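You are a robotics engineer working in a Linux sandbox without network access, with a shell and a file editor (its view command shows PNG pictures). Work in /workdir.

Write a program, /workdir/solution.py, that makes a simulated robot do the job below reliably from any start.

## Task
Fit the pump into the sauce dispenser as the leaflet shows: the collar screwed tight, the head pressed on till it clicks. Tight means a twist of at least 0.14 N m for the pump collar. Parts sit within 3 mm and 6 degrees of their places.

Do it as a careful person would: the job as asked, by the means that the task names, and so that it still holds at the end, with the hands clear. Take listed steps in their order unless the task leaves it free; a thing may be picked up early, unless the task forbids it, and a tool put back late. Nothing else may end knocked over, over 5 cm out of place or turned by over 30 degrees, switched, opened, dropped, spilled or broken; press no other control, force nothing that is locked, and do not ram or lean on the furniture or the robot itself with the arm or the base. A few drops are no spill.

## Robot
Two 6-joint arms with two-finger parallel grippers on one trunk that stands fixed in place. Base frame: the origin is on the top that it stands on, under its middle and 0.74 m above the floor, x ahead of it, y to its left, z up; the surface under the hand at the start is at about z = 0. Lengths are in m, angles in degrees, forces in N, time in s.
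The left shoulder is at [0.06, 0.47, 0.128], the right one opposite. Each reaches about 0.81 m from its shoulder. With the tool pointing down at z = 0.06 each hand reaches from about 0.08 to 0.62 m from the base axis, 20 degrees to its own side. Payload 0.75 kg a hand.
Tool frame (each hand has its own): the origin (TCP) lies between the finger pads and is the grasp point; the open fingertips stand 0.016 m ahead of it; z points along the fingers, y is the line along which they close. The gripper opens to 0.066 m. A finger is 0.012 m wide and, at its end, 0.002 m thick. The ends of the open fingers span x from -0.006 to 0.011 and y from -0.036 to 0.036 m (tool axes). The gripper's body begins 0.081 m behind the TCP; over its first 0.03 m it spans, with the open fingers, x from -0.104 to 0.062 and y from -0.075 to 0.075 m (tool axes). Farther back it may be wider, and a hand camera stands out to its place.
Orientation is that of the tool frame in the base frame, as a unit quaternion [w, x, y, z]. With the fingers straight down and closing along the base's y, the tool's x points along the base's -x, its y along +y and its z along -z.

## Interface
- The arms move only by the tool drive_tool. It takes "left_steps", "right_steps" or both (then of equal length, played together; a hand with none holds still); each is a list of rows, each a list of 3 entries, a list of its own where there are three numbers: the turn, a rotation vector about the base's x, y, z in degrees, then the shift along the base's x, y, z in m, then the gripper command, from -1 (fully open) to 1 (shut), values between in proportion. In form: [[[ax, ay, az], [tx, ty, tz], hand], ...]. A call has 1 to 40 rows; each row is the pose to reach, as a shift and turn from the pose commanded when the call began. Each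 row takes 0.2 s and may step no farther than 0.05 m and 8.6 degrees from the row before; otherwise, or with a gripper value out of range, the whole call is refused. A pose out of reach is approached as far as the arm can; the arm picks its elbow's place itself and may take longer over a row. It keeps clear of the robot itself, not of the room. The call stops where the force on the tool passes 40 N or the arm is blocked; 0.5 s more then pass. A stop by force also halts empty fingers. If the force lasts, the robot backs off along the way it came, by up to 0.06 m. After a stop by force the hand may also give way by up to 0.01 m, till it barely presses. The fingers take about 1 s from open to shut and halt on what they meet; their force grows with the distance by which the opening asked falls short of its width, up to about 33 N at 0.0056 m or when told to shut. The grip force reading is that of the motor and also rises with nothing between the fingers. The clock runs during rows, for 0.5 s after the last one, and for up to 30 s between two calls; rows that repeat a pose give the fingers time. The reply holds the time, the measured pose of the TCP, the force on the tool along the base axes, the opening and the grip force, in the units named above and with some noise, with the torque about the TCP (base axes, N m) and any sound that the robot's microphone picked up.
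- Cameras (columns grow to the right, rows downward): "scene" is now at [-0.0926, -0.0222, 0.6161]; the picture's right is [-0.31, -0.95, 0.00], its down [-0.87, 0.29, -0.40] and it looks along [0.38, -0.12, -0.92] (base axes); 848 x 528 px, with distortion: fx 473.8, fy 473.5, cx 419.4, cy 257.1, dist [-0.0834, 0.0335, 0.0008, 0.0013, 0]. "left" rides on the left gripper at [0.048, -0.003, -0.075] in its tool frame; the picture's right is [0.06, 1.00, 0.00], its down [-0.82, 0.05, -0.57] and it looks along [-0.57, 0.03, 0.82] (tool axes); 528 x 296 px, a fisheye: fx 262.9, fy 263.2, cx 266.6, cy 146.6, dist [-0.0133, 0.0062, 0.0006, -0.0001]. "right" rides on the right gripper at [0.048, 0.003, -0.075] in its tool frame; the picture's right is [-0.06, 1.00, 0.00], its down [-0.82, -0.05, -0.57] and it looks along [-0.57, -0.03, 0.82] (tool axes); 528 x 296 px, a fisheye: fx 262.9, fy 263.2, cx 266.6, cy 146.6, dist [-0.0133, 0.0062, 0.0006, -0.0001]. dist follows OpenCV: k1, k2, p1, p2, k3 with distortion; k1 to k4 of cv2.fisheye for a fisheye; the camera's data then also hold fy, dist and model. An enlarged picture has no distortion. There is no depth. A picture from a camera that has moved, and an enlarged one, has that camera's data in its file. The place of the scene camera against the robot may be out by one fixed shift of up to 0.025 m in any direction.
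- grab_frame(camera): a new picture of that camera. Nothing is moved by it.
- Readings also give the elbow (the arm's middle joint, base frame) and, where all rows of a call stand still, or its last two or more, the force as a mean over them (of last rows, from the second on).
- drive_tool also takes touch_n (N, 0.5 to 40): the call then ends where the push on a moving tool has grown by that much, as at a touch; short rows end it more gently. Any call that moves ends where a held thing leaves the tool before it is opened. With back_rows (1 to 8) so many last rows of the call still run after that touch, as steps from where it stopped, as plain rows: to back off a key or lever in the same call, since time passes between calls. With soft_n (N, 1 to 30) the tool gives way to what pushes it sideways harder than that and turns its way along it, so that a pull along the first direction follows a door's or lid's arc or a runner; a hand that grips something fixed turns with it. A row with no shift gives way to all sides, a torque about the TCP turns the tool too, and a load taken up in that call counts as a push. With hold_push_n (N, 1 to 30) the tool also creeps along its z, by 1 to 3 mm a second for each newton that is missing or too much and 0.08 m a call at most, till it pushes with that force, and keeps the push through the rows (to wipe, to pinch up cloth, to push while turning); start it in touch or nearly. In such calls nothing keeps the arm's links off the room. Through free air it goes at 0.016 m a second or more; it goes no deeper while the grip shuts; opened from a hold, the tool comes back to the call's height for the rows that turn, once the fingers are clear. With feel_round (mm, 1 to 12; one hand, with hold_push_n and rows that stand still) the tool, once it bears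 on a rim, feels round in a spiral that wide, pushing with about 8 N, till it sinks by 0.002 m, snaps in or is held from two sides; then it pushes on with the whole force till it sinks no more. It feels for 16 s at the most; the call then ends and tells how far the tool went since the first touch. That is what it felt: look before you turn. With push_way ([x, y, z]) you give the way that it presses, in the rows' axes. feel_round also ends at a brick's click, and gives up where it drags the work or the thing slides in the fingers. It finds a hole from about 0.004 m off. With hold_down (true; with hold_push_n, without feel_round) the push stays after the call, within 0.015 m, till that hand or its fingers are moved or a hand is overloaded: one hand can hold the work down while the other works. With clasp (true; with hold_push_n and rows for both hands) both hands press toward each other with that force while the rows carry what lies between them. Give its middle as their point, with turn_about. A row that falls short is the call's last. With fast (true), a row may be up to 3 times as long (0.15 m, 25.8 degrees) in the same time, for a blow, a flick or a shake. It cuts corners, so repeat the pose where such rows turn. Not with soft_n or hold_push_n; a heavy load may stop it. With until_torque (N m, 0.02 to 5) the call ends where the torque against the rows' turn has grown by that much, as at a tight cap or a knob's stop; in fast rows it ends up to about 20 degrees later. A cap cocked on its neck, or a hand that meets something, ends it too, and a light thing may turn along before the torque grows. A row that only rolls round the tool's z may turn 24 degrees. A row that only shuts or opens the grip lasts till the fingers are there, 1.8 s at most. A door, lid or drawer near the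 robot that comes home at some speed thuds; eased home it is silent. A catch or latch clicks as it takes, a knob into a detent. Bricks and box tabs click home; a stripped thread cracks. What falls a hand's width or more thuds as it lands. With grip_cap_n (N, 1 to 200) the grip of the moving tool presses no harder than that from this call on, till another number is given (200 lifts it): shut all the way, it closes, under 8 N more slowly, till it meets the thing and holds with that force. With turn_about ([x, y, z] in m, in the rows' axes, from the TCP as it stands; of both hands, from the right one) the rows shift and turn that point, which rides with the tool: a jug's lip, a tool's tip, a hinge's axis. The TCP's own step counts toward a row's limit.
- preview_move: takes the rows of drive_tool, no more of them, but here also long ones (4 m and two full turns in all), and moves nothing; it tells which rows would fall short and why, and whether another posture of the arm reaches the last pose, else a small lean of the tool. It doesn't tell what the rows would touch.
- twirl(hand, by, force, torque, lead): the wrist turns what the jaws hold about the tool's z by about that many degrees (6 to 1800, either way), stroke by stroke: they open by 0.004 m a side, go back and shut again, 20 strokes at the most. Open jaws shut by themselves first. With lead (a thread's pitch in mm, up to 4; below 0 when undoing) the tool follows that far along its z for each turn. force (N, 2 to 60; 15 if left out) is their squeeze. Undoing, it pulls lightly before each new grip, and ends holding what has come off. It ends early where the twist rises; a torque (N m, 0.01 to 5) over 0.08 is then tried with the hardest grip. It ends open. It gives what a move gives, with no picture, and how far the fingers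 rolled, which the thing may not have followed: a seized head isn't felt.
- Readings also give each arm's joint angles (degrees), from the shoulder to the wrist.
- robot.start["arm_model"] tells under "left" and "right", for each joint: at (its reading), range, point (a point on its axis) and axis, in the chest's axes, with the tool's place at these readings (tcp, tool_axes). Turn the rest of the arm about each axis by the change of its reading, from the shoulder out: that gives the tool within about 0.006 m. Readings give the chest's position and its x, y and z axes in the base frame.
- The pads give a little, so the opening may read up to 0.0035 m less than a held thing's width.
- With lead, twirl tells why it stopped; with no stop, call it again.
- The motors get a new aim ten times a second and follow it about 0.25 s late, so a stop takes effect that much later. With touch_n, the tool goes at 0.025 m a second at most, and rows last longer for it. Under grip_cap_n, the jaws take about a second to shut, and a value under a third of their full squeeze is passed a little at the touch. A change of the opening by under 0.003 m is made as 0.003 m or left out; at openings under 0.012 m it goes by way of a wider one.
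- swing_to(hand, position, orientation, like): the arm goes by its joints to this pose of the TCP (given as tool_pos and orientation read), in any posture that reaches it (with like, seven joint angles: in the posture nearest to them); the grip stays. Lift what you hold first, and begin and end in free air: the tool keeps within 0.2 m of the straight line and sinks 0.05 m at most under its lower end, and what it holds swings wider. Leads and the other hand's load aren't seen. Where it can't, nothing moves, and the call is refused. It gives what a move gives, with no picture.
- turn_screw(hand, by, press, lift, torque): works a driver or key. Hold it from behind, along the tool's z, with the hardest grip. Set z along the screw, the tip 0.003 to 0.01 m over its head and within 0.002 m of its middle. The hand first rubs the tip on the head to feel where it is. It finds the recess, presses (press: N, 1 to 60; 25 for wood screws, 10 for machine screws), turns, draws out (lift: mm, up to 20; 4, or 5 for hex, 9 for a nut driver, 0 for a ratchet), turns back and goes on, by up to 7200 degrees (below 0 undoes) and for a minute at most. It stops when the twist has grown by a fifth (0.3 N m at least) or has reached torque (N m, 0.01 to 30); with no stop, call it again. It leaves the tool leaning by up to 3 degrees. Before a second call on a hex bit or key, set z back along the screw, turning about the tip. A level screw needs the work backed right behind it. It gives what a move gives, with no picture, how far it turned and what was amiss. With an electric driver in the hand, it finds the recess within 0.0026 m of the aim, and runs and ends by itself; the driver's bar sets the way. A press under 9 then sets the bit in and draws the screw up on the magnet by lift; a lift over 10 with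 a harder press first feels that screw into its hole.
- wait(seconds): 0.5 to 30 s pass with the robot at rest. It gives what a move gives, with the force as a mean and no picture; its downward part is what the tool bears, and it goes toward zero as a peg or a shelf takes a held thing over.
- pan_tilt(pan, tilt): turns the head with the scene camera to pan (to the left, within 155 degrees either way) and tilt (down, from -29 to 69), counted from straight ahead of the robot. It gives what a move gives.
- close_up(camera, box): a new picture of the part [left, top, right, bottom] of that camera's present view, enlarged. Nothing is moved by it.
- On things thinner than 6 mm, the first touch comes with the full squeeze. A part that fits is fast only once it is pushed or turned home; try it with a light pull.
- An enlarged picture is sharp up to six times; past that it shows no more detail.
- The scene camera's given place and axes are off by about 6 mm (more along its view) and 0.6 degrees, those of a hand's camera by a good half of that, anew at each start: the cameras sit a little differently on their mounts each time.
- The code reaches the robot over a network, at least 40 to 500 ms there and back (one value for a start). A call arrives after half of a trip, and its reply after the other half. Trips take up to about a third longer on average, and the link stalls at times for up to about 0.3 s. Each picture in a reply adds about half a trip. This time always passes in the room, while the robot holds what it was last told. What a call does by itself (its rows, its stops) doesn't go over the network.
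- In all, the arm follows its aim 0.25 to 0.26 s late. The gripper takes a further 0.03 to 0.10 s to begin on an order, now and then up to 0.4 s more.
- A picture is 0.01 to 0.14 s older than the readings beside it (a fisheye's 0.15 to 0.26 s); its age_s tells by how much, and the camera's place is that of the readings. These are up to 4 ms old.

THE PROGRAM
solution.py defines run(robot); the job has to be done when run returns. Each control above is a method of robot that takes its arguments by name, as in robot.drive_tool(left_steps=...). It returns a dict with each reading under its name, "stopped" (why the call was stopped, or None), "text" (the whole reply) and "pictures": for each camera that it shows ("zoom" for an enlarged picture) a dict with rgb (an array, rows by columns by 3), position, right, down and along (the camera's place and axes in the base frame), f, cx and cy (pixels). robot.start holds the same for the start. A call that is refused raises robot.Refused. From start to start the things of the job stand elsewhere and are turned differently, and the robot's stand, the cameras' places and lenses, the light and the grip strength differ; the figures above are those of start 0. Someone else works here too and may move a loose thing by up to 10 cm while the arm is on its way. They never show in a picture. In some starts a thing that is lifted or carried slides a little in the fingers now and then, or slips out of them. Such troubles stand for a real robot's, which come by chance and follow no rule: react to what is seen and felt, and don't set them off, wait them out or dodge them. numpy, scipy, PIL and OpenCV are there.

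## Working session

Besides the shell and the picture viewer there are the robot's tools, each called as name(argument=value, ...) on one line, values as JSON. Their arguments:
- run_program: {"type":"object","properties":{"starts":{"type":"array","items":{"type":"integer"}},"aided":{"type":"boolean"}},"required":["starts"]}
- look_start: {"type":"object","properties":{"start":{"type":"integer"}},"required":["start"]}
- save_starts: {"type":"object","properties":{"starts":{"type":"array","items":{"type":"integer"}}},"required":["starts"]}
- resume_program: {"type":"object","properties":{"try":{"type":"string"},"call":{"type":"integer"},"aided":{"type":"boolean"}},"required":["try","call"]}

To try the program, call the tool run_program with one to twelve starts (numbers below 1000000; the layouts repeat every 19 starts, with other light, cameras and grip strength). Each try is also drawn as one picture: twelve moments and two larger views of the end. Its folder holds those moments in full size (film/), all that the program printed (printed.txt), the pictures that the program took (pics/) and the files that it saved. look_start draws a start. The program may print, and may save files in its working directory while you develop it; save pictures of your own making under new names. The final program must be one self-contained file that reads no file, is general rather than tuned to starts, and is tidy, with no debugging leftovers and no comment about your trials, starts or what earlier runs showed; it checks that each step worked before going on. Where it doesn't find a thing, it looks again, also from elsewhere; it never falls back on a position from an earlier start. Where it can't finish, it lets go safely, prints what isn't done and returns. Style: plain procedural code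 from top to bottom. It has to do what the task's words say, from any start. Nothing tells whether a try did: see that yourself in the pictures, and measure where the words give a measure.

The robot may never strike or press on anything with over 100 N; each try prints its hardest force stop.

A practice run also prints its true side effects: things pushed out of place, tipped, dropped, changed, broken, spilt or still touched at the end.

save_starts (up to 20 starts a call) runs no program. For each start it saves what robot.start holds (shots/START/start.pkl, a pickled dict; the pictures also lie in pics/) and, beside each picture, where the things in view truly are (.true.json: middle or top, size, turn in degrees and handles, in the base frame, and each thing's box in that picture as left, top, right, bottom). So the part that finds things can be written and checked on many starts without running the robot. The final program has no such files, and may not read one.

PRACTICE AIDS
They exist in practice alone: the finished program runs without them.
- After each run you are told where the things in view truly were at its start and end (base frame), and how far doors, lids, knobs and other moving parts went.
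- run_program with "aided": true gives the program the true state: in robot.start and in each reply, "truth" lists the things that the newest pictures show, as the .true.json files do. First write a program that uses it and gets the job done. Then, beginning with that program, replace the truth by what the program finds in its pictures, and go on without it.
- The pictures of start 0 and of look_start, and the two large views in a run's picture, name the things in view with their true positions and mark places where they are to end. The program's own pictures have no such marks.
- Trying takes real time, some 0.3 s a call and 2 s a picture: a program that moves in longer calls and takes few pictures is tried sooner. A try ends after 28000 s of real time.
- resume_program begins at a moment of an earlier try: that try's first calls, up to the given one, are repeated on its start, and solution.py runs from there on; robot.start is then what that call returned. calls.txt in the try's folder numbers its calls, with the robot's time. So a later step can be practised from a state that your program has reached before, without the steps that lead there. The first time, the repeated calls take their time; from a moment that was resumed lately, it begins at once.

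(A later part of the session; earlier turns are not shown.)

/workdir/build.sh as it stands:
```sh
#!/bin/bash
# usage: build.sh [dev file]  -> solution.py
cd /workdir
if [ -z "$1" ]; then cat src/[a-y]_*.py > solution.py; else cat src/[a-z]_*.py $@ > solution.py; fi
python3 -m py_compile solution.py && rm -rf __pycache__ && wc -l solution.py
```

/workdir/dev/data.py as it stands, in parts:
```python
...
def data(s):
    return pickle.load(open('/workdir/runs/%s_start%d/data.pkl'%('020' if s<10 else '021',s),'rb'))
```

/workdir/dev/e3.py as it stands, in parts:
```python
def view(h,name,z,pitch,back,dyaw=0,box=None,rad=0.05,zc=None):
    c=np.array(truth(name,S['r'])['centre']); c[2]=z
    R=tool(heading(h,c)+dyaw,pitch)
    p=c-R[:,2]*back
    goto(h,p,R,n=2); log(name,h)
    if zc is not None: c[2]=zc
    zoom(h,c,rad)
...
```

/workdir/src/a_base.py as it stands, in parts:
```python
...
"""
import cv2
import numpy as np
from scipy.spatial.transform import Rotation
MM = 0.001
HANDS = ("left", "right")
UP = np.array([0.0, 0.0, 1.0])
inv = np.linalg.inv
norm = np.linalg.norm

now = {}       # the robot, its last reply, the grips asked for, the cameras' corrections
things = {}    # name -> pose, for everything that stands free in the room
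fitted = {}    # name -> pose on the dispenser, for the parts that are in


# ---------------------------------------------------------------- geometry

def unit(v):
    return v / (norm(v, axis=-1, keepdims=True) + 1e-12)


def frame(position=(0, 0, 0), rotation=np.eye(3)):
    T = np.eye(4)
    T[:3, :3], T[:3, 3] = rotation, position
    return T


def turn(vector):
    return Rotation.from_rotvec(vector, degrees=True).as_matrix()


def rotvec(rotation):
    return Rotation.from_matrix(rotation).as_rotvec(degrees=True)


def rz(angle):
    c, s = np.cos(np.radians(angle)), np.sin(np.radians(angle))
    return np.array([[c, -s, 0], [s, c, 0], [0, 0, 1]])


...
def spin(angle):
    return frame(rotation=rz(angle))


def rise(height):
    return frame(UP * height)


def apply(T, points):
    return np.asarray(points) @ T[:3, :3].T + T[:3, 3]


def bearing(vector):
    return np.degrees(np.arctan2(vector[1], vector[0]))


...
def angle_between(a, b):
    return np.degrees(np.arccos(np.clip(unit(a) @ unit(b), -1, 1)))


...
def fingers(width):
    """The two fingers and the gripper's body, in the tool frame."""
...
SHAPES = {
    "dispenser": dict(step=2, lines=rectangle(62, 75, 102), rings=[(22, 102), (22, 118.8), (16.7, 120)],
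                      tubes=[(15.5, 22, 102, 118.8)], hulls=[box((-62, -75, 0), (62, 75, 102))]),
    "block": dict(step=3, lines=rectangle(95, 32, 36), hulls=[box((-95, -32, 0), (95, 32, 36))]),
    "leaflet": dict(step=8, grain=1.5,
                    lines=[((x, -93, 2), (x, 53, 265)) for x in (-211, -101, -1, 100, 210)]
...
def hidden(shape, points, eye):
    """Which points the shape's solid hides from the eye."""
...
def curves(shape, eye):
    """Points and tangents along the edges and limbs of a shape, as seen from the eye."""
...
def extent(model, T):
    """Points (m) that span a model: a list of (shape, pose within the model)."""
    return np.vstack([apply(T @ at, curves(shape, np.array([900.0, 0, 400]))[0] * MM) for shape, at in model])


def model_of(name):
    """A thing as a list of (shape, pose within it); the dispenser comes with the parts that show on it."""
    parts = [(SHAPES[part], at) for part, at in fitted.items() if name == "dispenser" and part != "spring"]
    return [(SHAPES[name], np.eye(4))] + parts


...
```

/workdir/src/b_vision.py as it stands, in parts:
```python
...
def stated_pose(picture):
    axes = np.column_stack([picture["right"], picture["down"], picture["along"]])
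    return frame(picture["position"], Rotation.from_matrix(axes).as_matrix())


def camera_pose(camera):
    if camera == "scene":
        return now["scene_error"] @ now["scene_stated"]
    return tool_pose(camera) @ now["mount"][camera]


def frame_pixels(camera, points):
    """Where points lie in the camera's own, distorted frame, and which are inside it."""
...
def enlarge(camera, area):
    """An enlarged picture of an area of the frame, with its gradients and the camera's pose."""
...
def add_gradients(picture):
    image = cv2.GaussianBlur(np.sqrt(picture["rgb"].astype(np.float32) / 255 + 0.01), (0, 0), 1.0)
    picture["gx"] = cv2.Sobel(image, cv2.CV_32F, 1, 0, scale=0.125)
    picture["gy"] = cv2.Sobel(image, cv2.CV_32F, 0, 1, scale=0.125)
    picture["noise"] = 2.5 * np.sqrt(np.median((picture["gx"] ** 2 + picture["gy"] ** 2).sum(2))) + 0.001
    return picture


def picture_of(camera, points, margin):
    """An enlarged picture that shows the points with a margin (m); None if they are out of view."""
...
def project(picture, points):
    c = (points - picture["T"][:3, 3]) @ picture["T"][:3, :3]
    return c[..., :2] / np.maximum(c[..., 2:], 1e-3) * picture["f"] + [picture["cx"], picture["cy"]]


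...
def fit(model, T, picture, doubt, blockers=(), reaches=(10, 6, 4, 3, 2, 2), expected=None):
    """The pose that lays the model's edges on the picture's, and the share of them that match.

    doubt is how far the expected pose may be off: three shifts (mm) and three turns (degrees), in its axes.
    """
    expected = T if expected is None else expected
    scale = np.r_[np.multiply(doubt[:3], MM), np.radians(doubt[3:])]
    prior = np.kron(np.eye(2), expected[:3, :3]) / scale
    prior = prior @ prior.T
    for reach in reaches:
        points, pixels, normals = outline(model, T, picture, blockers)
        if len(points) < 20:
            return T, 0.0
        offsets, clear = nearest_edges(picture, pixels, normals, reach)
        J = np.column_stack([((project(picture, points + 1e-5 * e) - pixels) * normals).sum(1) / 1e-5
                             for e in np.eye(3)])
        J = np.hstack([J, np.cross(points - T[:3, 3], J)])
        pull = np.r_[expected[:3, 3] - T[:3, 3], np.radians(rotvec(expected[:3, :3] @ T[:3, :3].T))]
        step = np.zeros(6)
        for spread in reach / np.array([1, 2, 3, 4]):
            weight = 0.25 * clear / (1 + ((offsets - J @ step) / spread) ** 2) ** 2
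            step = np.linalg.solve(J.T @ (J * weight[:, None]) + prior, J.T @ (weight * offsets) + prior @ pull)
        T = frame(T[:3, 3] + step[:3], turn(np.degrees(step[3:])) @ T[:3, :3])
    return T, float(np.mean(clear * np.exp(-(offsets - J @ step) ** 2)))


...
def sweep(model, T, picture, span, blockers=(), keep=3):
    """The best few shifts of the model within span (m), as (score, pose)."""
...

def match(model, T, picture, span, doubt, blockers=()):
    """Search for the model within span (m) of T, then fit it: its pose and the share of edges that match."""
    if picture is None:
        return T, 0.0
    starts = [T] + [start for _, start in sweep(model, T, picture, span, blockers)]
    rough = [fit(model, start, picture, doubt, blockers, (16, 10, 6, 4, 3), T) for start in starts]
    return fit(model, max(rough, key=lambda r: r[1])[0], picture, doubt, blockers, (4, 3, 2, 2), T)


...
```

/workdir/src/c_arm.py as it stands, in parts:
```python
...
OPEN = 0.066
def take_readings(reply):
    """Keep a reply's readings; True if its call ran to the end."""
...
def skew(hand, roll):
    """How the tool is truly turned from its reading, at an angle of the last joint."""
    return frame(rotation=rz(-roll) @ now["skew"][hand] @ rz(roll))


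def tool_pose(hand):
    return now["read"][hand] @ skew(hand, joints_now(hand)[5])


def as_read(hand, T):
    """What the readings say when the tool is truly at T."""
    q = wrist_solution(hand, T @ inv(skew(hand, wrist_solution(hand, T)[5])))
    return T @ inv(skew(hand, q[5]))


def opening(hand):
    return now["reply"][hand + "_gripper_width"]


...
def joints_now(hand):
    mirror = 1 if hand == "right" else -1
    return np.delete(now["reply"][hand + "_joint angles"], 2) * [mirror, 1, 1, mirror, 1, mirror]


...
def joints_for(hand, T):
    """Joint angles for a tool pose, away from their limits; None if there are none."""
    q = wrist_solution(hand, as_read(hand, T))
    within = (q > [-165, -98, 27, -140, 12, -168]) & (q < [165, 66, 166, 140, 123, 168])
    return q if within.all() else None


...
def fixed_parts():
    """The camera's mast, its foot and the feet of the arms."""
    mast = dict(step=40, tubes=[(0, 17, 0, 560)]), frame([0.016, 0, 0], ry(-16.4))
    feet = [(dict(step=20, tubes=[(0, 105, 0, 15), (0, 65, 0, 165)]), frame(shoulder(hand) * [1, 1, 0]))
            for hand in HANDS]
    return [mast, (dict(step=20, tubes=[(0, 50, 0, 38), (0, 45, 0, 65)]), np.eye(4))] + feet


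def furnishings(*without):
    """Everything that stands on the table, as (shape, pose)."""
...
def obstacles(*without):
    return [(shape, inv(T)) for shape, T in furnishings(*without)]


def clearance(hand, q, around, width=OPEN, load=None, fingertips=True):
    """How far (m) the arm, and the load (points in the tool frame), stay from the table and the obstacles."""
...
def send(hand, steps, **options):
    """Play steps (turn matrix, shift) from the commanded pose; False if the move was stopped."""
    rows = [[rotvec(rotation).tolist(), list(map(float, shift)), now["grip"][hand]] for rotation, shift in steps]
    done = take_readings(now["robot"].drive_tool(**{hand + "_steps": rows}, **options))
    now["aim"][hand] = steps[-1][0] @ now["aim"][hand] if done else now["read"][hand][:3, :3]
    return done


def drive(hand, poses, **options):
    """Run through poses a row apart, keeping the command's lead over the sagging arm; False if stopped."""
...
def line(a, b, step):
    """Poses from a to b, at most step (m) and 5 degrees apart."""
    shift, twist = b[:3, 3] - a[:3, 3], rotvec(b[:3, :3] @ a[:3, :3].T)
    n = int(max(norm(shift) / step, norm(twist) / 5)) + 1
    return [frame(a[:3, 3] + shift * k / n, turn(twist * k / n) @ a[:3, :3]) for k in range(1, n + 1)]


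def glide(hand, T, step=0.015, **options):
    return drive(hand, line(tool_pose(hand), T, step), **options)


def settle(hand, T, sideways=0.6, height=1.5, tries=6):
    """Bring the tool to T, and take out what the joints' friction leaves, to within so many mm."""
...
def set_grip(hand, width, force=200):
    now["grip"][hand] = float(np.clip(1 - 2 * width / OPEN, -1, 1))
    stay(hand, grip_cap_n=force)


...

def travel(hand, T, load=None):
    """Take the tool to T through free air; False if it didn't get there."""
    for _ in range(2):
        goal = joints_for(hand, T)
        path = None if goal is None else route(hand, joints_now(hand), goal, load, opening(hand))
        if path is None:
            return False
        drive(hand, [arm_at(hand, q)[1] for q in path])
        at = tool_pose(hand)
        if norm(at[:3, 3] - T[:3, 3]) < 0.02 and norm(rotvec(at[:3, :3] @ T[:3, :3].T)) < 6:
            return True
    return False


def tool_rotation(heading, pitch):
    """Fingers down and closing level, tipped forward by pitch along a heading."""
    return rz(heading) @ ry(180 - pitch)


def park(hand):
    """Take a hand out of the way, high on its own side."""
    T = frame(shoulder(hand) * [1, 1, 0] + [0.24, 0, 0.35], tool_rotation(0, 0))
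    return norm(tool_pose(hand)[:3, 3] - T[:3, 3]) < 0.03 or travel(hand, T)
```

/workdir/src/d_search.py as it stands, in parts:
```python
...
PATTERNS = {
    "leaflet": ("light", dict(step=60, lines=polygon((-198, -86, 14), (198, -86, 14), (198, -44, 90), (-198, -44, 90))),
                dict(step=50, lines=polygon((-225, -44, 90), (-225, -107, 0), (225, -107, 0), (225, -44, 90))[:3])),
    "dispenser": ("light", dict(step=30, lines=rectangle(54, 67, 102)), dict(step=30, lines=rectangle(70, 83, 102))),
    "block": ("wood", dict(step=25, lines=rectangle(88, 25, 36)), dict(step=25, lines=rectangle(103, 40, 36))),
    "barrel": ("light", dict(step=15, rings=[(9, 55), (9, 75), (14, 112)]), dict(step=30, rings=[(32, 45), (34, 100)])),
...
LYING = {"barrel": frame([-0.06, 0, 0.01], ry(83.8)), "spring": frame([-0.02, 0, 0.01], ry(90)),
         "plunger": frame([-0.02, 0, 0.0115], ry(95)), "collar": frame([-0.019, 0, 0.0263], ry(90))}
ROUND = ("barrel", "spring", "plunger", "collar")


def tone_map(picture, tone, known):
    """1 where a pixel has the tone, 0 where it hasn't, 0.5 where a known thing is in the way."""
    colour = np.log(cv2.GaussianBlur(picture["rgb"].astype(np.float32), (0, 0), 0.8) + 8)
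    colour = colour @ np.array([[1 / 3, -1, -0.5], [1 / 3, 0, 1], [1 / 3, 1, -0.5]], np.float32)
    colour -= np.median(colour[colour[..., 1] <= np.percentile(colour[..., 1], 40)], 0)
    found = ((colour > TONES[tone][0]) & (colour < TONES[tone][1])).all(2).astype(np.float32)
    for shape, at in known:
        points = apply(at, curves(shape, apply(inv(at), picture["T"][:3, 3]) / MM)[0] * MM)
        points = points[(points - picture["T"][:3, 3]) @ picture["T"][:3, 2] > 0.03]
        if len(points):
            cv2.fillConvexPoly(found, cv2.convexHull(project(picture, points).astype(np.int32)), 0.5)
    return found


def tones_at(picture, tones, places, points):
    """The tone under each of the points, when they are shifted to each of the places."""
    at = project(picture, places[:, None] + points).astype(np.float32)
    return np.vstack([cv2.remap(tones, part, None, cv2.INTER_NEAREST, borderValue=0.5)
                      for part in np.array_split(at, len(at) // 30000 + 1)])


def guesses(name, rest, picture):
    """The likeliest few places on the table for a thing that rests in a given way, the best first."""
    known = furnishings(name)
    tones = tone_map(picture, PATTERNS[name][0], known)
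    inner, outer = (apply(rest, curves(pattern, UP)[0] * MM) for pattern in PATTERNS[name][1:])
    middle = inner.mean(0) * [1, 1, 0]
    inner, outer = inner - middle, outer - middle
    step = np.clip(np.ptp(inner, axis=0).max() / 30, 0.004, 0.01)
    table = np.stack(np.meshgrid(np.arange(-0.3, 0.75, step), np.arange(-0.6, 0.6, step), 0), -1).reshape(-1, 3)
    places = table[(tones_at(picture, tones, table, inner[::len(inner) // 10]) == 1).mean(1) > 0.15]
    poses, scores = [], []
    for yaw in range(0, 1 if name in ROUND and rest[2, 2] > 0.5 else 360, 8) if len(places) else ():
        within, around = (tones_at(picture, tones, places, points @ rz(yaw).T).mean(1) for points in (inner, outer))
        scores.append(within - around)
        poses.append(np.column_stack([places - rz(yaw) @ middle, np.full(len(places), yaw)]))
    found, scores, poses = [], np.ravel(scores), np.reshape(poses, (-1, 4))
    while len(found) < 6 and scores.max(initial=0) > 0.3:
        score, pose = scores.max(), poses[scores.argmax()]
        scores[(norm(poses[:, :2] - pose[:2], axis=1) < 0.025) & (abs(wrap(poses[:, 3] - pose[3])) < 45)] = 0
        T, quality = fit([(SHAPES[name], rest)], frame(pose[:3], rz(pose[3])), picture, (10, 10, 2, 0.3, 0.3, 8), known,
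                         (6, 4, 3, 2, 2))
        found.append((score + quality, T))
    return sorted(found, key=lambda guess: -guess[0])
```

```bash
cd /workdir; python3 - <<'EOF'
s=open('src/a_base.py').read()
s=s.replace('''now = {}       # the robot, its last reply, the grips asked for, the cameras' corrections
''','''now = {}       # the robot, its last reply, what the hands do and hold, the corrections of readings
''')
s=s.replace('''

# ---------------------------------------------------------------- geometry
''','''

def need(condition, trouble):
    if not condition:
        raise RuntimeError(trouble)


# ---------------------------------------------------------------- geometry
''')
s=s.replace('''HANDS = ("left", "right")
''','''HANDS = ("left", "right")
PARTS = ("barrel", "spring", "plunger", "collar", "head")
''')
open('src/a_base.py','w').write(s)

s=open('src/b_vision.py').read()
s=s.replace('''    doubt is how far the expected pose may be off: three shifts (mm) and three turns (degrees), in its axes.
    """
    expected = T if expected is None else expected
    scale = np.r_[np.multiply(doubt[:3], MM), np.radians(doubt[3:])]
    prior = np.kron(np.eye(2), expected[:3, :3]) / scale
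    prior = prior @ prior.T
''','''    doubt is how far the expected pose may be off: sideways and in height (mm), in tilt and in turn (degrees).
    """
    expected = T if expected is None else expected
    prior = np.diag(np.repeat(np.r_[np.multiply(doubt[:2], MM), np.radians(doubt[2:])], [2, 1, 2, 1]) ** -2.0)
''')
a=s.index('def match(')
s=s[:a]+'''def coarsened(picture, model, T):
    """The picture with no finer detail than the model is true to."""
    grain = min(shape.get("grain", 0.12) for shape, _ in model) * MM
    k = norm(T[:3, 3] - picture["T"][:3, 3]) / grain / picture["f"]
    if k > 0.9:
        return picture
    return add_gradients(dict(rgb=cv2.resize(picture["rgb"], None, fx=k, fy=k, interpolation=cv2.INTER_AREA),
                              T=picture["T"], f=picture["f"] * k,
                              cx=(picture["cx"] + 0.5) * k - 0.5, cy=(picture["cy"] + 0.5) * k - 0.5))


def match(model, T, picture, span, doubt, blockers=()):
    """Search for the model within span (m) of T, then fit it: its pose and the share of edges that match."""
    if picture is None:
        return T, 0.0
    picture = coarsened(picture, model, T)
    starts = [T] + [start for _, start in sweep(model, T, picture, span, blockers)]
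    rough = [fit(model, start, picture, doubt, blockers, (16, 10, 6, 4, 3), T) for start in starts]
    return fit(model, max(rough, key=lambda r: r[1])[0], picture, doubt, blockers, (4, 3, 2, 2), T)


def in_the_way(*without):
    """All that may hide something from a camera: what stands on the table, the hands and what they hold."""
    found = furnishings(*without) + [(fingers(opening(hand)), tool_pose(hand)) for hand in HANDS]
    if held and held["name"] not in without:
        found.append((SHAPES[held["name"]], held_pose()))
    return found


def calibrate_scene():
    """Correct the place of the scene camera by where it sees the foot of its own mast."""
    model = [(dict(step=2, rings=[(50, 38)]), frame([0.001, 0, 0]))]
    picture = picture_of("scene", extent(model, np.eye(4)), 0.045)
    seen, quality = match(model, np.eye(4), picture, 0.04, (25, 15, 0.01, 0.01), fixed_parts()[:1])
    if quality > 0.45:
        now["scene_error"] = inv(seen) @ now["scene_error"]
    return quality > 0.45


def calibrate_mount(hand):
    """Correct the place of a hand's camera by where it sees its own fingers."""
    model, T = [(dict(fingers(opening(hand)), hulls=[]), np.eye(4))], tool_pose(hand)
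    picture = picture_of(hand, extent(model, T), 0.008)
    seen, quality = match(model, T, picture, 0.012, (4, 4, 0.25, 0.25))
    if quality > 0.65:
        now["mount"][hand] = inv(seen) @ picture["T"]
    return quality > 0.65


def register(hand, seen, known):
    """Correct a hand's readings, so that what it saw at one pose lies at the pose where it is known to be."""
    roll = spin(joints_now(hand)[5])
    error = roll @ inv(now["read"][hand]) @ known @ inv(seen) @ tool_pose(hand) @ inv(roll)
    if norm(error[:3, 3]) > 0.032 or norm(rotvec(error[:3, :3])) > 13:
        return False
    now["skew"][hand] = error
    return True
'''
open('src/b_vision.py','w').write(s)

s=open('src/a_base.py').read()
s=s.replace('''fitted = {}    # name -> pose on the dispenser, for the parts that are in
''','''fitted = {}    # name -> pose on the dispenser, for the parts that are in
held = {}      # of the part in a hand: name, hand, pose in the tool frame, and where it came from
''')
open('src/a_base.py','w').write(s)

s=open('src/c_arm.py').read()
s=s.replace('''    """How the tool is truly turned from its reading, at an angle of the last joint."""
    return frame(rotation=rz(-roll) @ now["skew"][hand] @ rz(roll))
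''','''    """How the tool truly lies from its reading, at an angle of the last joint."""
    return spin(-roll) @ now["skew"][hand] @ spin(roll)
''')
s=s.replace('''def as_read(hand, T):''','''def held_pose():
    return tool_pose(held["hand"]) @ held["pose"]


def as_read(hand, T):''')
s=s.replace('''def travel(hand, T, load=None):
    """Take the tool to T through free air; False if it didn't get there."""
    for _ in range(2):
''','''def travel(hand, T):
    """Take the tool, and what it holds, to T through free air; False if it didn't get there."""
    load = extent(model_of(held["name"]), held["pose"])[::20] if held.get("hand") == hand else None
    for _ in range(2):
''')
open('src/c_arm.py','w').write(s)

s=open('src/d_search.py').read()
s=s.replace('''        T, quality = fit([(SHAPES[name], rest)], frame(pose[:3], rz(pose[3])), picture, (10, 10, 2, 0.3, 0.3, 8), known,
                         (6, 4, 3, 2, 2))
        found.append((score + quality, T))
    return sorted(found, key=lambda guess: -guess[0])
''','''        T = frame(pose[:3], rz(pose[3])) @ rest
        seen, quality = fit(model_of(name), T, picture, (10, 2, 0.3, 8), known, (6, 4, 3, 2, 2))
        found.append((score + quality, levelled(seen, T, picture)))
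    return found


def recognise(name, camera, T):
    """Zoom in on a guessed pose, and note the thing's pose if its edges match there."""
    picture = picture_of(camera, extent(model_of(name), T), 0.03)
    seen, quality = match(model_of(name), T, picture, 0.025, (15, 5, 1, 8), in_the_way(name))
    if quality > FOUND[name]:
        things[name] = levelled(seen, T, picture)
    return quality > FOUND[name]


def locate(name, camera, overview):
    """Look for a thing in a camera's view: where it was, in the block's holes, standing, or lying."""
    places = [things[name]] if name in things else []
    if name in ("spring", "plunger") and "block" in things:
        holes = [things["block"] @ frame([x, 0, 0.026]) for x in (0, 0.06, -0.06)]
        tones = tone_map(overview, PATTERNS[name][0], ())
        places += [T for T in holes if tones_at(overview, tones, T[None, :3, 3], pattern(name, 1)).mean() > 0.3]
    if any(recognise(name, camera, T) for T in places):
        return True
    for rest in [np.eye(4)] + ([LYING[name]] if name in LYING else []):
        for score, T in sorted(guesses(name, rest, overview), key=lambda guess: -guess[0])[:3]:
            if score > 0.7 and recognise(name, camera, T):
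                return True
    return False


def survey():
    """With the hands out of the way, see where everything is that is neither fitted nor held."""
    for hand in HANDS:
        park(hand)
    overview = enlarge("scene", np.r_[0, 0, frame_pixels("scene", UP[None])[2]])
    for name in ("leaflet", "dispenser", "block", "collar", "head", "barrel", "plunger", "spring"):
        if name not in fitted and name != held.get("name"):
            locate(name, "scene", overview)


def viewpoints(point, distance, hands=HANDS, pitches=(0, 12, 24, 36)):
    """Poses from which a hand's camera sees a point from a distance, the easiest first, as (cost, hand, pose)."""
    around, found = obstacles(), []
    sight = frame([0.048 - distance * 0.35, 0, -0.075 + distance * 0.937])
    for hand, heading, pitch in product(hands, range(0, 360, 15), pitches):
        T = frame(point, tool_rotation(heading, pitch)) @ inv(sight)
        cost = strain(hand, [T], around, OPEN, 0.03) + ((pitch - 15) / 20) ** 2
        eye = (T @ now["mount"][hand])[:3, 3]
        if cost < np.inf and not any(hidden(shape, apply(back, [point]) / MM, apply(back, eye) / MM)[0]
                                     for shape, back in around):
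            found.append((cost, hand, T))
    return sorted(found, key=lambda view: view[0])


def go_and_look(views):
    """Take a hand to the first of the views that it can get to; that hand, or None."""
    for _, hand, T in views[:3]:
        park(HANDS[hand == "left"])
        if travel(hand, T):
            return hand
    return None


def find(name):
    """Make sure that a thing's place is known: the hands look for it where the scene camera has not found it."""
    eye = camera_pose("scene")[:3, 3]
    behind = [things[screen][:3, 3] + gap * unit((things[screen][:3, 3] - eye) * [1, 1, 0])
              for screen, gap in (("dispenser", 0.135), ("block", 0.07)) if screen in things]
    elsewhere = [(-0.12, 0, 0)] + [(x, y, 0) for x in (0.15, 0.42, -0.1) for y in (0.24, -0.24)]
    for point in behind + elsewhere:
        if name in things:
            return
        hand = go_and_look(viewpoints(point + 0.03 * UP, 0.3, [hand for hand in HANDS if hand != held.get("hand")]))
        overview = hand and picture_of(hand, np.array([point]), 0.18)
        if overview:
            locate(name, hand, overview)
    need(name in things, f"the {name} is not to be found")


def read_label(picture):
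    """Tell from a picture which of the dispenser's two narrow faces has the label, and make that its -y face."""
    eye = picture["T"][:3, 3]
    bands = np.array([(x, -76, z) for pair in ((69, 81), (45, 61), (25, 37)) for z in pair for x in range(-40, 41, 5)])
    for T in (things["dispenser"], things["dispenser"] @ spin(180)):
        points = apply(T, bands * MM)
        pixels = project(picture, points)
        seen = ((pixels > 0) & (pixels < picture["rgb"].shape[1::-1])).all(1)
        for shape, at in in_the_way():
            seen &= ~hidden(shape, apply(inv(at), points) / MM, apply(inv(at), eye) / MM)
        if unit(eye - points.mean(0)) @ -T[:3, 1] > 0.17 and seen.reshape(3, -1).mean(1).min() > 0.7:
            blue = cv2.remap(picture["rgb"][..., 2], pixels.astype(np.float32)[None], None, cv2.INTER_LINEAR)
            upper, stripe, lower = np.median(np.log(blue.reshape(3, -1) + 8.0), axis=1)
            things["dispenser"] = T if min(upper, lower) - stripe > 0.4 else T @ spin(180)
            return True
    return False
''')
s=s.replace('''    inner, outer = (apply(rest, curves(pattern, UP)[0] * MM) for pattern in PATTERNS[name][1:])
''','''    inner, outer = apply(rest, pattern(name, 1)), apply(rest, pattern(name, 2))
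''')
s=s.replace('''def tone_map(''','''def pattern(name, which):
    return curves(PATTERNS[name][which], UP)[0] * MM


def levelled(seen, T, picture):
    """A seen pose, brought along the line of sight to the height and the tilt of T."""
    eye, place = picture["T"][:3, 3], seen[:3, 3]
    return frame(eye + (place - eye) * (T[2, 3] - eye[2]) / (place[2] - eye[2]),
                 rz(rotvec(seen[:3, :3] @ T[:3, :3].T)[2]) @ T[:3, :3])


def tone_map(''')
s=s.replace('''"""The likeliest few places on the table for a thing that rests in a given way, the best first."""''','''"""The likeliest few poses on the table for a thing that rests in a given way, as (score, pose)."""''')
s=s.replace('''ROUND = ("barrel", "spring", "plunger", "collar")
''','''ROUND = ("barrel", "spring", "plunger", "collar")
FOUND = dict(leaflet=0.45, dispenser=0.55, block=0.55, barrel=0.45, spring=0.4, plunger=0.42, collar=0.42, head=0.47)
''')
open('src/d_search.py','w').write(s)
s=open('src/a_base.py').read()
s=s.replace('''import cv2
import numpy''','''from itertools import product

import cv2
import numpy''')
open('src/a_base.py','w').write(s)
EOF
cat > src/e_plan.py <<'EOF'


# ---------------------------------------------------------------- planning
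# height: where the pads cross the part's axis; depth: how far along the tool that point lies; width: the
# part's width there; pitch: the tool's liked lean from the part's axis. The rest are heights of the part's
# foot over the table: where it is centred by sight, the steps by which it is then lowered, and its seat.

WAYS = {
    "barrel": dict(height=106, depth=9.5, width=32, pitch=25, centred=(128, 84), lowered=(62, 30), seat=28),
    "spring": dict(height=30, depth=9, width=20, pitch=25, centred=(146,), lowered=(134, 123), seat=76),
    "plunger": dict(height=39, depth=8, width=13, pitch=25, centred=(146,), lowered=(133, 119), seat=116),
    "collar": dict(height=24, depth=5, width=53, pitch=25, centred=(183, 146, 134), lowered=(118,), seat=115),
    "head": dict(height=13.5, depth=8, width=34, pitch=20, centred=(187, 179), lowered=(), seat=164.5),
}
PITCHES = (0, 12, 25, 35, 45, 55, 65)


def grasp_for(name, heading, pitch):
    """The tool's pose on a part, in the part's frame."""
    way, rotation = WAYS[name], tool_rotation(heading, pitch)
    pad = [0.5 if name == "collar" else 2.5, 0, way["depth"]]
    return frame((UP * way["height"] - rotation @ pad) * MM, rotation)


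def on_dispenser(height, yaw=0):
    """The pose of a part on the dispenser's axis, with its foot so many mm over the table."""
    return things["dispenser"] @ spin(yaw) @ rise(height * MM)


def strain(hand, poses, around, width, margin=0.0):
    """How ill a run of tool poses suits the arm: 0 and up, infinite where it can't be done."""
    cost, last = 0, None
    for T in poses:
        q = joints_for(hand, T)
        if q is None or (last is not None and np.abs(q - last).max() > 70):
            return np.inf
        gap = clearance(hand, q, around, width) - margin
        if gap < 0.002:
            return np.inf
        cost = max(cost, (max(0, 0.03 - gap) / 0.012) ** 2 + (max(0, 55 - q[2]) / 15) ** 2
                   + (max(0, 32 - q[4]) / 9) ** 2 + (q[3] / 70) ** 2 + (q[5] / 130) ** 4)
        last = q
    return cost


def pick_poses(T):
    """For a grasp pose T: the tool's poses to look from, to grip at and to lift to."""
    return [T @ rise(-0.055), T, rise(0.045) @ T]


def place_poses(name, yaw, grasp):
    """The tool's poses to look from, to enter at and to let go at."""
    way = WAYS[name]
    entry = on_dispenser(way["centred"][0] + 8, yaw) @ grasp
    end = on_dispenser(min(way["lowered"], default=way["seat"] - 15), yaw) @ grasp
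    return [frame(0.045 * unit(entry[:3, 0] * [1, 1, 0]) + 0.005 * UP) @ entry, entry, end]


def best_seat(name, hand, grasp, around):
    """The least strain with which the hand sets the part in, and the part's turn on the dispenser for it."""
    width = WAYS[name]["width"] * MM + 0.012
    return min((strain(hand, place_poses(name, yaw, grasp), around, width), yaw)
               for yaw in ([0] if name == "head" else range(0, 360, 15)))


def plans(name):
    """Ways to take a part and set it in, the best first, as (cost, hand, grasp)."""
    around, found = obstacles(name), []
    for hand, pitch in product(HANDS, PITCHES):
        lean = (abs(pitch - WAYS[name]["pitch"]) / 20) ** 2
        common = None if name == "head" else best_seat(name, hand, grasp_for(name, 0, pitch), around)[0]
        for heading in range(0, 360, 15):
            if common == np.inf or (name == "head" and abs(np.cos(np.radians(heading))) > 0.75):
                continue
            grasp = grasp_for(name, heading, pitch)
            cost = lean + strain(hand, pick_poses(things[name] @ grasp), around, OPEN)
            if cost < np.inf:
                cost += best_seat(name, hand, grasp, around)[0] if common is None else common
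            if cost < np.inf:
                found.append((cost, hand, grasp))
    return sorted(found, key=lambda plan: plan[0])


def stroke_plans():
    """Ways to turn the collar, the best first, as (cost, hand, the tool's pitch, its first heading, the arc)."""
    around, found = obstacles(), []
    headings = np.arange(720, 0, -10)
    for hand, pitch in product(HANDS, (0, 8, 15, 22, 30, 40)):
        free = []
        for heading in headings[:36]:
            q = joints_for(hand, things["dispenser"] @ fitted["collar"] @ grasp_for("collar", heading, pitch))
            free.append(q is not None and q[2] > 36 and abs(q[5]) < 150 and 20 < q[4] < 119
                        and clearance(hand, q, around, fingertips=False) > 0.015)
        run = 0
        for heading, is_free in zip(headings, free * 2):
            run = (run + 1) * is_free
            if run > 6:
                arc = 10 * (run - 1)
                found.append((600 / arc + pitch / 6 + (hand != now["hand"]) / 2, hand, pitch, heading + arc, arc))
    return sorted(found)
EOF
cat > src/f_steps.py <<'EOF'


# ------------------------------------------------------ the hands' own eyes

def sight(hand, name, T, span):
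    """A free-standing part as the hand's camera sees it near T."""
    picture = picture_of(hand, extent(model_of(name), T), span)
    around = in_the_way(name, "block")
    if T[2, 3] > 0.015 and "block" in things and norm(T[:2, 3] - things["block"][:2, 3]) < 0.1:
        around.append((SHAPES["block"], T @ rise(-0.026)))
    seen, quality = match(model_of(name), T, picture, span, (15, 15, 1 if name == "spring" else 2, 8), around)
    if quality < SEEN:
        things.pop(name, None)
    need(quality >= SEEN, f"the {name} is not where it was")
    return seen


def gripping(hand, name):
    return abs(opening(hand) / MM + 1.6 - WAYS[name]["width"]) < 3


def still_held():
    """Note if the fingers have lost their part."""
    if held and not gripping(held["hand"], held["name"]):
        held.clear()
    return bool(held)


def see_held(picture=None):
    """Measure how the part lies in the fingers."""
    need(still_held(), "the part has slipped out of the fingers")
    name, hand = held["name"], held["hand"]
    picture = picture or picture_of(hand, extent(model_of(name), held_pose()), 0.012)
    for span, doubt in ((0.005, (3, 3, 1.5, 3)), (0.015, (8, 8, 12, 12))):
        seen, quality = match(model_of(name), held_pose(), picture, span, doubt, in_the_way(name))
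        if quality >= SEEN:
            held["pose"] = inv(tool_pose(hand)) @ seen
            return
    need(False, f"the {name} does not show clearly in the fingers")


def see_dispenser(hand, span):
    """Look at the dispenser, and at the part in the hand, and correct the hand's readings by it; the picture."""
    model, T = model_of("dispenser"), things["dispenser"]
    points = extent(model, T)
    if held:
        points = np.vstack([points, extent(model_of(held["name"]), held_pose())])
    picture = picture_of(hand, points[points[:, 2] > 0.08], span)
    need(picture, "the dispenser is out of the hand's view")
    if held:
        see_held(picture)
    doubt = (15, 15, 4, 4) if span > 0.01 else (5, 5, 1.5, 1.5)
    seen, quality = match(model, T, picture, span, doubt, in_the_way("dispenser"))
    need(quality > 0.42 and register(hand, seen, T), "the dispenser is not where it was")
    return dict(picture, T=camera_pose(hand))


def check_hand(hand):
    """Find out how far a hand's readings are off, from a look at the dispenser."""
    if hand not in now["checked"]:
        need(go_and_look(viewpoints(on_dispenser(150)[:3, 3], 0.22, [hand])), "the hand can't look at the dispenser")
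        see_dispenser(hand, 0.03)
        now["checked"].add(hand)


def offset(T, height, yaw=0):
    """How a pose lies from one on the dispenser's axis: sideways and in height (mm), in tilt and turn (degrees)."""
    D = inv(on_dispenser(height, yaw)) @ T
    return norm(D[:2, 3]) / MM, D[2, 3] / MM, angle_between(D[:3, 2], UP), bearing(D[:3, 0])


def see_part(hand, name, height):
    """The pose of a part that was left on the dispenser at about a height; None if it does not show there."""
    fitted.pop(name, None)
    picture = picture_of(hand, extent(model_of(name), on_dispenser(height)), 0.012)
    seen, quality = match(model_of(name), on_dispenser(height), picture, 0.006, (1, 6, 1.5, 8), in_the_way(name))
    return seen if quality >= SEEN else None


def find_label():
    """Turn the dispenser's pose so that its -y face is the one with the label, which the spout is to stand over."""
    T = things["dispenser"]
    picture = picture_of("scene", extent(model_of("dispenser"), T), 0.05)
    if picture and read_label(picture):
        return
    for side in (1, -1):
        point, outward = apply(T, [0, 0.08 * side, 0.06]), side * T[:3, 1]
        views = [(cost, hand, V) for cost, hand, V in viewpoints(point, 0.28)
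                 if unit((V @ now["mount"][hand])[:3, 3] - point) @ outward > 0.33]
        hand = go_and_look(views)
        if hand:
            see_dispenser(hand, 0.03)
            if read_label(picture_of(hand, np.array([point]), 0.08)):
                return
    need(False, "the label can't be made out")


# ------------------------------------------------------------ handling parts

SEEN = 0.33


def close_in(name, hand, grasp, T):
    """Bring the open fingers round a part that stands at T, under the hand's eye, and shut them; its pose."""
    park(HANDS[hand == "left"])
    now["hand"] = hand
    set_grip(hand, OPEN)
    need(travel(hand, pick_poses(T @ grasp)[0]), f"the hand can't get to the {name}")
    seen = sight(hand, name, T, 0.025)
    need(norm(seen[:3, 3] - T[:3, 3]) < 0.025, f"the {name} has been moved")
    need(settle(hand, seen @ grasp @ rise(-0.028), 1.5, 3), "the hand has met something")
    seen = sight(hand, name, seen, 0.008)
    for _ in range(3):
        need(settle(hand, seen @ grasp, 0.8, 1.0), "the hand has met something")
        seen = sight(hand, name, seen, 0.005)
        if (np.abs((inv(tool_pose(hand)) @ seen @ grasp)[:3, 3]) < np.array([2, 1.3, 2]) * MM).all():
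            break
    set_grip(hand, 0)
    need(gripping(hand, name), f"the fingers have not closed on the {name}")
    return seen


def lift(hand):
    """Raise the tool straight up, till what it holds is clear of the table and of the dispenser's stack."""
    height = 0.045
    if held and "dispenser" in things and offset(held_pose(), 0)[0] < 40:
        height = max(0.02, WAYS[held["name"]]["centred"][0] * MM + 0.012 - held_pose()[2, 3])
    return glide(hand, rise(height) @ tool_pose(hand), 0.01)


def take(name):
    find(name)
    ways = plans(name)
    need(ways, f"neither hand can bring the {name} to the dispenser")
    _, hand, grasp = ways[0]
    check_hand(hand)
    origin = things[name]
    seen = close_in(name, hand, grasp, origin)
    held.update(name=name, hand=hand, pose=inv(tool_pose(hand)) @ seen, origin=seen)
    del things[name]
    lift(hand)
    see_held()


def let_go(hand, name):
    """Open the fingers and draw them back along their own length."""
    set_grip(hand, WAYS[name]["width"] * MM + 0.013)
    held.clear()
    glide(hand, tool_pose(hand) @ rise(-0.05), 0.012)
    set_grip(hand, OPEN)


def centre(height, yaw):
    """Bring the held part onto the dispenser's axis at a height, looking after each move."""
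    hand = held["hand"]
    for limit in (0.8, 0.8, 1.0, 1.2, 1.6):
        need(settle(hand, on_dispenser(height, yaw) @ inv(held["pose"]), 0.5, tries=4), "the part has met something")
        see_dispenser(hand, 0.005)
        sideways, up, tilt, _ = offset(held_pose(), height, yaw)
        if sideways < limit and abs(up) < 3 and tilt < 2 * limit:
            return
    need(False, "the part can't be centred")


def set_in(name):
    """Take the held part to the dispenser, centre it and lower it onto its place; its turn there."""
    hand, way = held["hand"], WAYS[name]
    cost, yaw = best_seat(name, hand, inv(held["pose"]), obstacles())
    if cost == np.inf:
        put_back()
    need(cost < np.inf, f"the {name} has to be taken anew")
    arrived = travel(hand, place_poses(name, yaw, inv(held["pose"]))[0])
    need(still_held(), f"the {name} has slipped out of the fingers")
    need(arrived, "the hand can't get to the dispenser")
    see_dispenser(hand, 0.025)
    for height in way["centred"]:
        centre(height, yaw)
    for height in way["lowered"]:
        moved = glide(hand, on_dispenser(height, yaw) @ inv(held["pose"]), 0.005)
        see_dispenser(hand, 0.005)
        sideways, up, _, _ = offset(held_pose(), height, yaw)
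        need(moved and sideways < 3.5 and up < 5, f"the {name} does not go in")


def put_back():
    """Set the held part down where it was taken."""
    name, hand = held["name"], held["hand"]
    T = held["origin"] @ inv(held["pose"])
    if travel(hand, rise(0.04) @ T) and still_held():
        settle(hand, rise(0.012) @ T)
        glide(hand, rise(-0.001) @ T, 0.004)
        things[name] = held["origin"]
        let_go(hand, name)


def check_seated(hand, name):
    """Look whether a part that was let go sits in its place; if it sits amiss, it is to be taken again."""
    seat = WAYS[name]["seat"]
    if name == "spring":
        go_and_look(viewpoints(on_dispenser(150)[:3, 3], 0.16, [hand], (0, 6, 12)))
    see_dispenser(hand, 0.015)
    seen = see_part(hand, name, seat)
    need(seen is not None, f"the {name} is not to be seen in its place")
    sideways, up, tilt, _ = offset(seen, seat)
    if sideways > 2.5 or abs(up) > 3.5 or tilt > 5:
        things[name] = seen
        need(False, f"the {name} sits amiss")
    fitted[name] = rise(seat * MM)


# ---------------------------------------------------------------- the steps

def fit_part(name):
    """Take a part, set it on the dispenser and see that it sits."""
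    survey()
    find("dispenser")
    if not still_held():
        take(name)
    hand = held["hand"]
    set_in(name)
    let_go(hand, name)
    check_seated(hand, name)


def twist(hand):
    """The torque (N m) with which the last joint turns the tool clockwise."""
    return -now["read"][hand][:3, 2] @ now["reply"][hand + "_ft_torque"]


def roll(hand, angle):
    return send(hand, [(turn(now["aim"][hand][:, 2] * angle), np.zeros(3))] * 3)


def tighten(hand, friction):
    """Turn the gripped collar on by small steps, with a firmer and firmer grip, till it bears the full twist."""
    for force in (12, 16, 22):
        set_grip(hand, 0, force)
        for _ in range(6):
            if not roll(hand, 1.5):
                return False
            if twist(hand) - friction > TWIST:
                return True
    return False


TWIST, THREAD, COLLAR_HOME = 0.26, 3, 105.7


def collar_height(hand):
    """Look at the dispenser and measure how far down the collar has got."""
    see_dispenser(hand, 0.006)
    last = fitted["collar"]
    seen = see_part(hand, "collar", last[2, 3] / MM)
    fitted["collar"] = last if seen is None else rise(offset(seen, 0)[1] * MM)
    need(seen is not None, "the collar is not to be seen on the neck")
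    return fitted["collar"][2, 3] / MM


def screw_collar():
    """Run the collar down the neck, stroke by stroke with a light grip, and tighten it."""
    survey()
    ways = stroke_plans()
    need(ways, "neither hand can turn the collar")
    _, hand, pitch, first, arc = ways[0]
    now["hand"] = hand

    def pose(angle):
        return things["dispenser"] @ fitted["collar"] @ rise(-THREAD * MM * angle / 360) @ grasp_for(
            "collar", first - angle, pitch)

    set_grip(hand, OPEN)
    need(travel(hand, rise(0.07) @ pose(0)), "the hand can't get to the collar")
    see_dispenser(hand, 0.028)
    settle(hand, rise(0.045) @ pose(0), 1.5, 3)
    for _ in range(1700 // arc + 3):
        collar_height(hand)
        need(settle(hand, pose(0), 1.0), "the hand has met something")
        roll(hand, 3)
        friction = twist(hand)
        set_grip(hand, 0, 8)
        need(gripping(hand, "collar"), "the fingers have not closed on the collar")
        angles = np.linspace(3, arc, arc // 7 + 1)[1:]
        stroke = [pose(angle) for angle in angles]
        ran_free = drive(hand, stroke, until_torque=0.12)
        turned = angles[np.argmin([norm(rotvec(T[:3, :3] @ tool_pose(hand)[:3, :3].T)) for T in stroke])]
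        low = fitted["collar"][2, 3] / MM - THREAD * turned / 360 < COLLAR_HOME + 1.5
        tight = (low or not ran_free) and tighten(hand, friction)
        set_grip(hand, OPEN)
        if tight:
            break
        fitted["collar"] = rise(-THREAD * MM * turned / 360) @ fitted["collar"]
        drive(hand, [pose(0) @ inv(grasp_for("collar", first, pitch)) @ grasp_for("collar", first - angle, pitch)
                     for angle in np.linspace(turned, 0, int(turned // 7) + 2)[1:]])
    fitted["collar"] = rise(COLLAR_HOME * MM) if tight else fitted["collar"]
    glide(hand, rise(0.05) @ tool_pose(hand), 0.012)
    need(tight, "the collar does not come tight")
    need(abs(collar_height(hand) - COLLAR_HOME) < 2, "the collar has stopped short of its seat")
    fitted["collar"] = rise(COLLAR_HOME * MM)


def bear_down(hand, T, depth):
    """Shift the command by a depth (m), and steer the yielding arm back onto the line and the lean of T."""
    at = tool_pose(hand)
    goal = frame(at[:3, 3] + (T[:3, 3] - at[:3, 3]) * [0.7, 0.7, 0] - depth * UP, T[:3, :3])
    return drive(hand, line(at, goal, 0.002))


def press_home(hand):
    """Press the held head down till it clicks, then take the load off again."""
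    T, pressed, clicked = tool_pose(hand), 0, False
    rest = (offset(held_pose(), WAYS["head"]["seat"])[1] + 2) * MM
    while pressed < 0.11 and not clicked:
        moved = bear_down(hand, T, 0.004)
        clicked = "snap" in str(now["reply"].get("heard")) or "click" in str(now["reply"].get("heard"))
        pressed += 0.004
        if not moved:
            return clicked
    steps = int(max(0, pressed - rest) / 0.008) + 1
    for _ in range(steps):
        bear_down(hand, T, (rest - pressed) / steps)
    return clicked


def aim_spout(hand):
    """Turn the gripped head on its stem till the spout stands over the label."""
    for _ in range(3):
        see_dispenser(hand, 0.008)
        error = offset(held_pose(), 0)[3]
        if abs(error) < 1.2:
            return
        glide(hand, things["dispenser"] @ spin(-error) @ inv(things["dispenser"]) @ tool_pose(hand))


def fit_head():
    """Set the head on the stem, press it on till it clicks, and see that it sits with the spout over the label."""
    survey()
    find("dispenser")
    if not still_held():
        find_label()
        take("head")
    hand = held["hand"]
    set_in("head")
    need(press_home(hand), "the head has not clicked")
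    aim_spout(hand)
    let_go(hand, "head")
    check_seated(hand, "head")
EOF
cat > src/g_run.py <<'EOF'


# ------------------------------------------------------------------ the job

def begin(robot):
    """Take in the first readings, and lift the hands over everything on the table."""
    for record in (now, things, fitted, held):
        record.clear()
    pictures = robot.start["pictures"]
    now.update(robot=robot, read={}, grip=dict.fromkeys(HANDS, -1.0), skew=dict.fromkeys(HANDS, np.eye(4)),
               scene_error=np.eye(4), scene_stated=stated_pose(pictures["scene"]), checked=set(), hand="left")
    take_readings(robot.start)
    now["aim"] = {hand: now["read"][hand][:3, :3] for hand in HANDS}
    now["stated_mount"] = {hand: inv(now["read"][hand]) @ stated_pose(pictures[hand]) for hand in HANDS}
    now["mount"] = dict(now["stated_mount"])


def calibrate():
    """Check the three cameras against the robot's own body, and clear the scene camera's view."""
    for hand in HANDS:
        calibrated = calibrate_mount(hand)
        glide(hand, rise(max(0, 0.31 - tool_pose(hand)[2, 3])) @ tool_pose(hand), 0.03)
        park(hand)
        need(calibrated or calibrate_mount(hand), f"the {hand} camera does not show the fingers")
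    now["scene_stated"] = stated_pose(now["robot"].pan_tilt(pan=0, tilt=69)["pictures"]["scene"])
    need(calibrate_scene(), "the scene camera does not show the foot of its mast")


def back_off():
    """After trouble: get the working hand free, without letting go of a part that it holds."""
    hand = now["hand"]
    now["checked"].discard(hand)
    if not still_held():
        set_grip(hand, OPEN)
    if tool_pose(hand)[2, 3] < 0.25:
        lift(hand)


def attempt(step, *arguments):
    """Carry out a step, beginning it again after trouble; True if it has worked."""
    for _ in range(6):
        try:
            step(*arguments)
            return True
        except (RuntimeError, now["robot"].Refused) as trouble:
            print(f"Trouble: {trouble}.")
            back_off()
    return False


def run(robot):
    begin(robot)
    steps = [("checking the cameras", calibrate),
             ("putting the barrel in", fit_part, "barrel"),
             ("putting the spring in", fit_part, "spring"),
             ("putting the plunger in", fit_part, "plunger"),
             ("putting the collar on", fit_part, "collar"),
             ("screwing the collar tight", screw_collar),
             ("pressing the head on", fit_head)]
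    while steps and attempt(*steps[0][1:]):
        steps.pop(0)
    if still_held():
        put_back()
    for hand in HANDS:
        park(hand)
    if steps:
        print("Not done: " + ", ".join(step[0] for step in steps) + ".")
    else:
        print("The pump is fitted: the collar is tight and the head has clicked on.")
EOF
cat > src/z_debug.py <<'EOF'


# ---- development hooks
import json, pickle, time, traceback
from PIL import Image
np.set_printoptions(precision=4,suppress=True,linewidth=200)
DBG={'n':0,'t0':time.time()}
_print=print
_log=open('log.txt','a')
def print(*a,**k):
    _print(*a,**k,file=_log); _log.flush()
    if a and isinstance(a[0],str) and a[0].startswith(('Not done','The pump','Trouble')): _print(*a)
def label(model):
    return '+'.join(next((k for k,v in SHAPES.items() if v is s),'other')[:4] for s,_ in model)
def mmv(v): return np.round(np.array(v)*1e3,1).tolist()
_match=match
def match(model,T,picture,span,doubt,blockers=()):
    t=time.process_time(); U,q=_match(model,T,picture,span,doubt,blockers)
    if picture is not None:
        DBG['n']+=1
        pickle.dump(dict(jpg=cv2.imencode('.jpg',picture['rgb'],[1,95])[1],model=model,T=T,U=U,q=q,span=span,doubt=doubt,blockers=blockers,name=label(model),cam={k:picture[k] for k in('T','f','cx','cy','camera')}),open('ov_%03d.pkl'%DBG['n'],'wb'))
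    print('    m#%d'%DBG['n'],picture and picture['camera'],label(model),'q %.2f'%q,'d',mmv(U[:3,3]-T[:3,3]),'rot',rotvec(U[:3,:3]@T[:3,:3].T).round(1).tolist(),'t=%.0f'%now['reply']['time'],'(%.1fs)'%(time.process_time()-t))
    return U,q
class Spy:
    def __init__(s,r): s.r=r; s.start=r.start; s.Refused=r.Refused; s.n=0
    def __getattr__(s,k):
        def f(**kw):
            s.n+=1; r=getattr(s.r,k)(**kw)
            if r.get('truth'): DBG['truth']=r['truth']
            extra={a:b for a,b in r.items() if a not in s.start and a not in('truth',) and 'joints allow' not in a and 'of its own' not in a and 'mean force' not in a and a!='stops so far'}
            if extra or r.get('stopped'): print('  call',s.n,k,r.get('stopped'),extra)
            return r
        return f
def truth(name):
    for t in DBG.get('truth') or ():
        if name in t['name']: return {k:t[k] for k in('centre','yaw','tilt','foot_top_z')}
def traced(name,after=None,before=False):
    f=globals()[name]
    def g(*a,**k):
        args=[x for x in a if isinstance(x,(str,int,float))]
        if before: print('>',name,args,'call',now['robot'].n,'t=%.0f real=%.0f'%(now['reply']['time'],time.time()-DBG['t0']))
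        r=f(*a,**k)
        if after: print('  <',name,args,after(r,*a))
        return r
    globals()[name]=g
def state(hand):
    r=now['reply']; return 'p %s F %s tw %.3f w %.1f/%.0f q6 %.0f'%(mmv(tool_pose(hand)[:3,3]),r[hand+'_contact_force'],twist(hand),opening(hand)*1e3,r[hand+'_finger_force'],r[hand+'_joint angles'][-1])
def rel(T):
    D=inv(things['dispenser'])@T; return 'rel %s tilt %s yaw %.1f'%(mmv(D[:3,3]),np.degrees(D[:2,2]).round(1),bearing(D[:,0]))
def snapshot():
    pickle.dump(dict(now={k:v for k,v in now.items() if k not in('robot','reply')},things=things,fitted=fitted,held=held,start=now['robot'].start),open('state_%d.pkl'%now['robot'].n,'wb'))
    return ''
for n in ('fit_part','screw_collar','fit_head','take','set_in','put_back','check_hand','back_off','find_label','press_home','let_go','check_seated'): traced(n,before=True)
traced('survey',lambda r:{k:mmv(v[:3,3])+[round(bearing(v[:,0]))] for k,v in things.items()})
traced('attempt',lambda r,*a:(r,snapshot()))
traced('plans',lambda r,n:[(round(c,1),h,round(angle_between(g[:3,2],-UP)),joints_for(h,things[n]@g).round().tolist()) for c,h,g in r[:1]])
traced('stroke_plans',lambda r:r[:1])
traced('see_dispenser',lambda r,h,s:(rel(held_pose()) if held else '')+' skew %s %s '%(mmv(now['skew'][h][:3,3]),rotvec(now['skew'][h][:3,:3]).round(1))+state(h)+(' TRUTH %s'%truth(held['name']) if held and DBG.get('truth') else ''))
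traced('see_part',lambda r,h,n,z:(None if r is None else rel(r),truth(n)))
traced('close_in',lambda r,n,h,g,T:'err %s %s '%(mmv((inv(tool_pose(h))@r@g)[:3,3]),rotvec((inv(tool_pose(h))@r@g)[:3,:3]).round(1))+state(h))
traced('roll',lambda r,h,a:state(h)); traced('bear_down',lambda r,h,*a:state(h)+' lean %s'%np.degrees(tool_pose(h)[:2,2]).round(1))
traced('read_label',lambda r,p:(r,bearing(things['dispenser'][:,0])))
_travel=travel
def travel(h,T):
    r=_travel(h,T)
    if not r: print('  travel FAILED',h,mmv(T[:3,3]),state(h))
    return r
_run=run
def run(robot):
    try: _run(Spy(robot))
    except Exception: print(traceback.format_exc()); raise
    print('end real=%.0f'%(time.time()-DBG['t0']),'calls',now['robot'].n,'t',now['reply']['time'])
def resume(robot,path):
    S=pickle.load(open(path,'rb')); robot=Spy(robot); first=robot.start; robot.start=S['start']
    now.update(S['now'],robot=robot); things.update(S['things']); fitted.update(S['fitted']); held.update(S['held']); take_readings(first)
    return robot
EOF
echo "" > dev/none.py; ./build.sh dev/none.py; python3 -m pyflakes solution.py 2>&1 | head; grep -n "pan_tilt" -A3 runs/020_start0/calls.txt | head; python3 -c "
import pickle
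d=pickle.load(open('runs/020_start0/data.pkl','rb')); print(d['kept'][0]['reply'].keys())"; ls runs/020_start0/pics
```

```text
1435 solution.py
python3.13: No module named pyflakes
7:7 10.3 s pan_tilt
8-8 10.4 s close_up
9-9 10.5 s close_up
10-10 10.7 s close_up
dict_keys(['stopped', 'time', 'left_tool_pos', 'left_orientation', 'left_contact_force', 'left_ft_torque', 'left_gripper_width', 'left_finger_force', 'left_joint angles', 'left_elbow', 'right_tool_pos', 'right_orientation', 'right_contact_force', 'right_ft_torque', 'right_gripper_width', 'right_finger_force', 'right_joint angles', 'right_elbow', 'chest position', 'chest axes', 'head pan, tilt', 'truth'])
000_left.json
000_left.png
000_right.json
000_right.png
000_scene.json
000_scene.png
001_zoom.json
001_zoom.png
002_zoom.json
002_zoom.png
010_zoom.json
010_zoom.png
011_zoom.json
011_zoom.png
012_zoom.json
012_zoom.png
013_zoom.json
013_zoom.png
014_zoom.json
014_zoom.png
015_zoom.json
015_zoom.png
017_zoom.json
017_zoom.png
018_zoom.json
018_zoom.png
019_zoom.json
019_zoom.png
023_zoom.json
023_zoom.png
024_zoom.json
024_zoom.png
025_zoom.json
025_zoom.png
```

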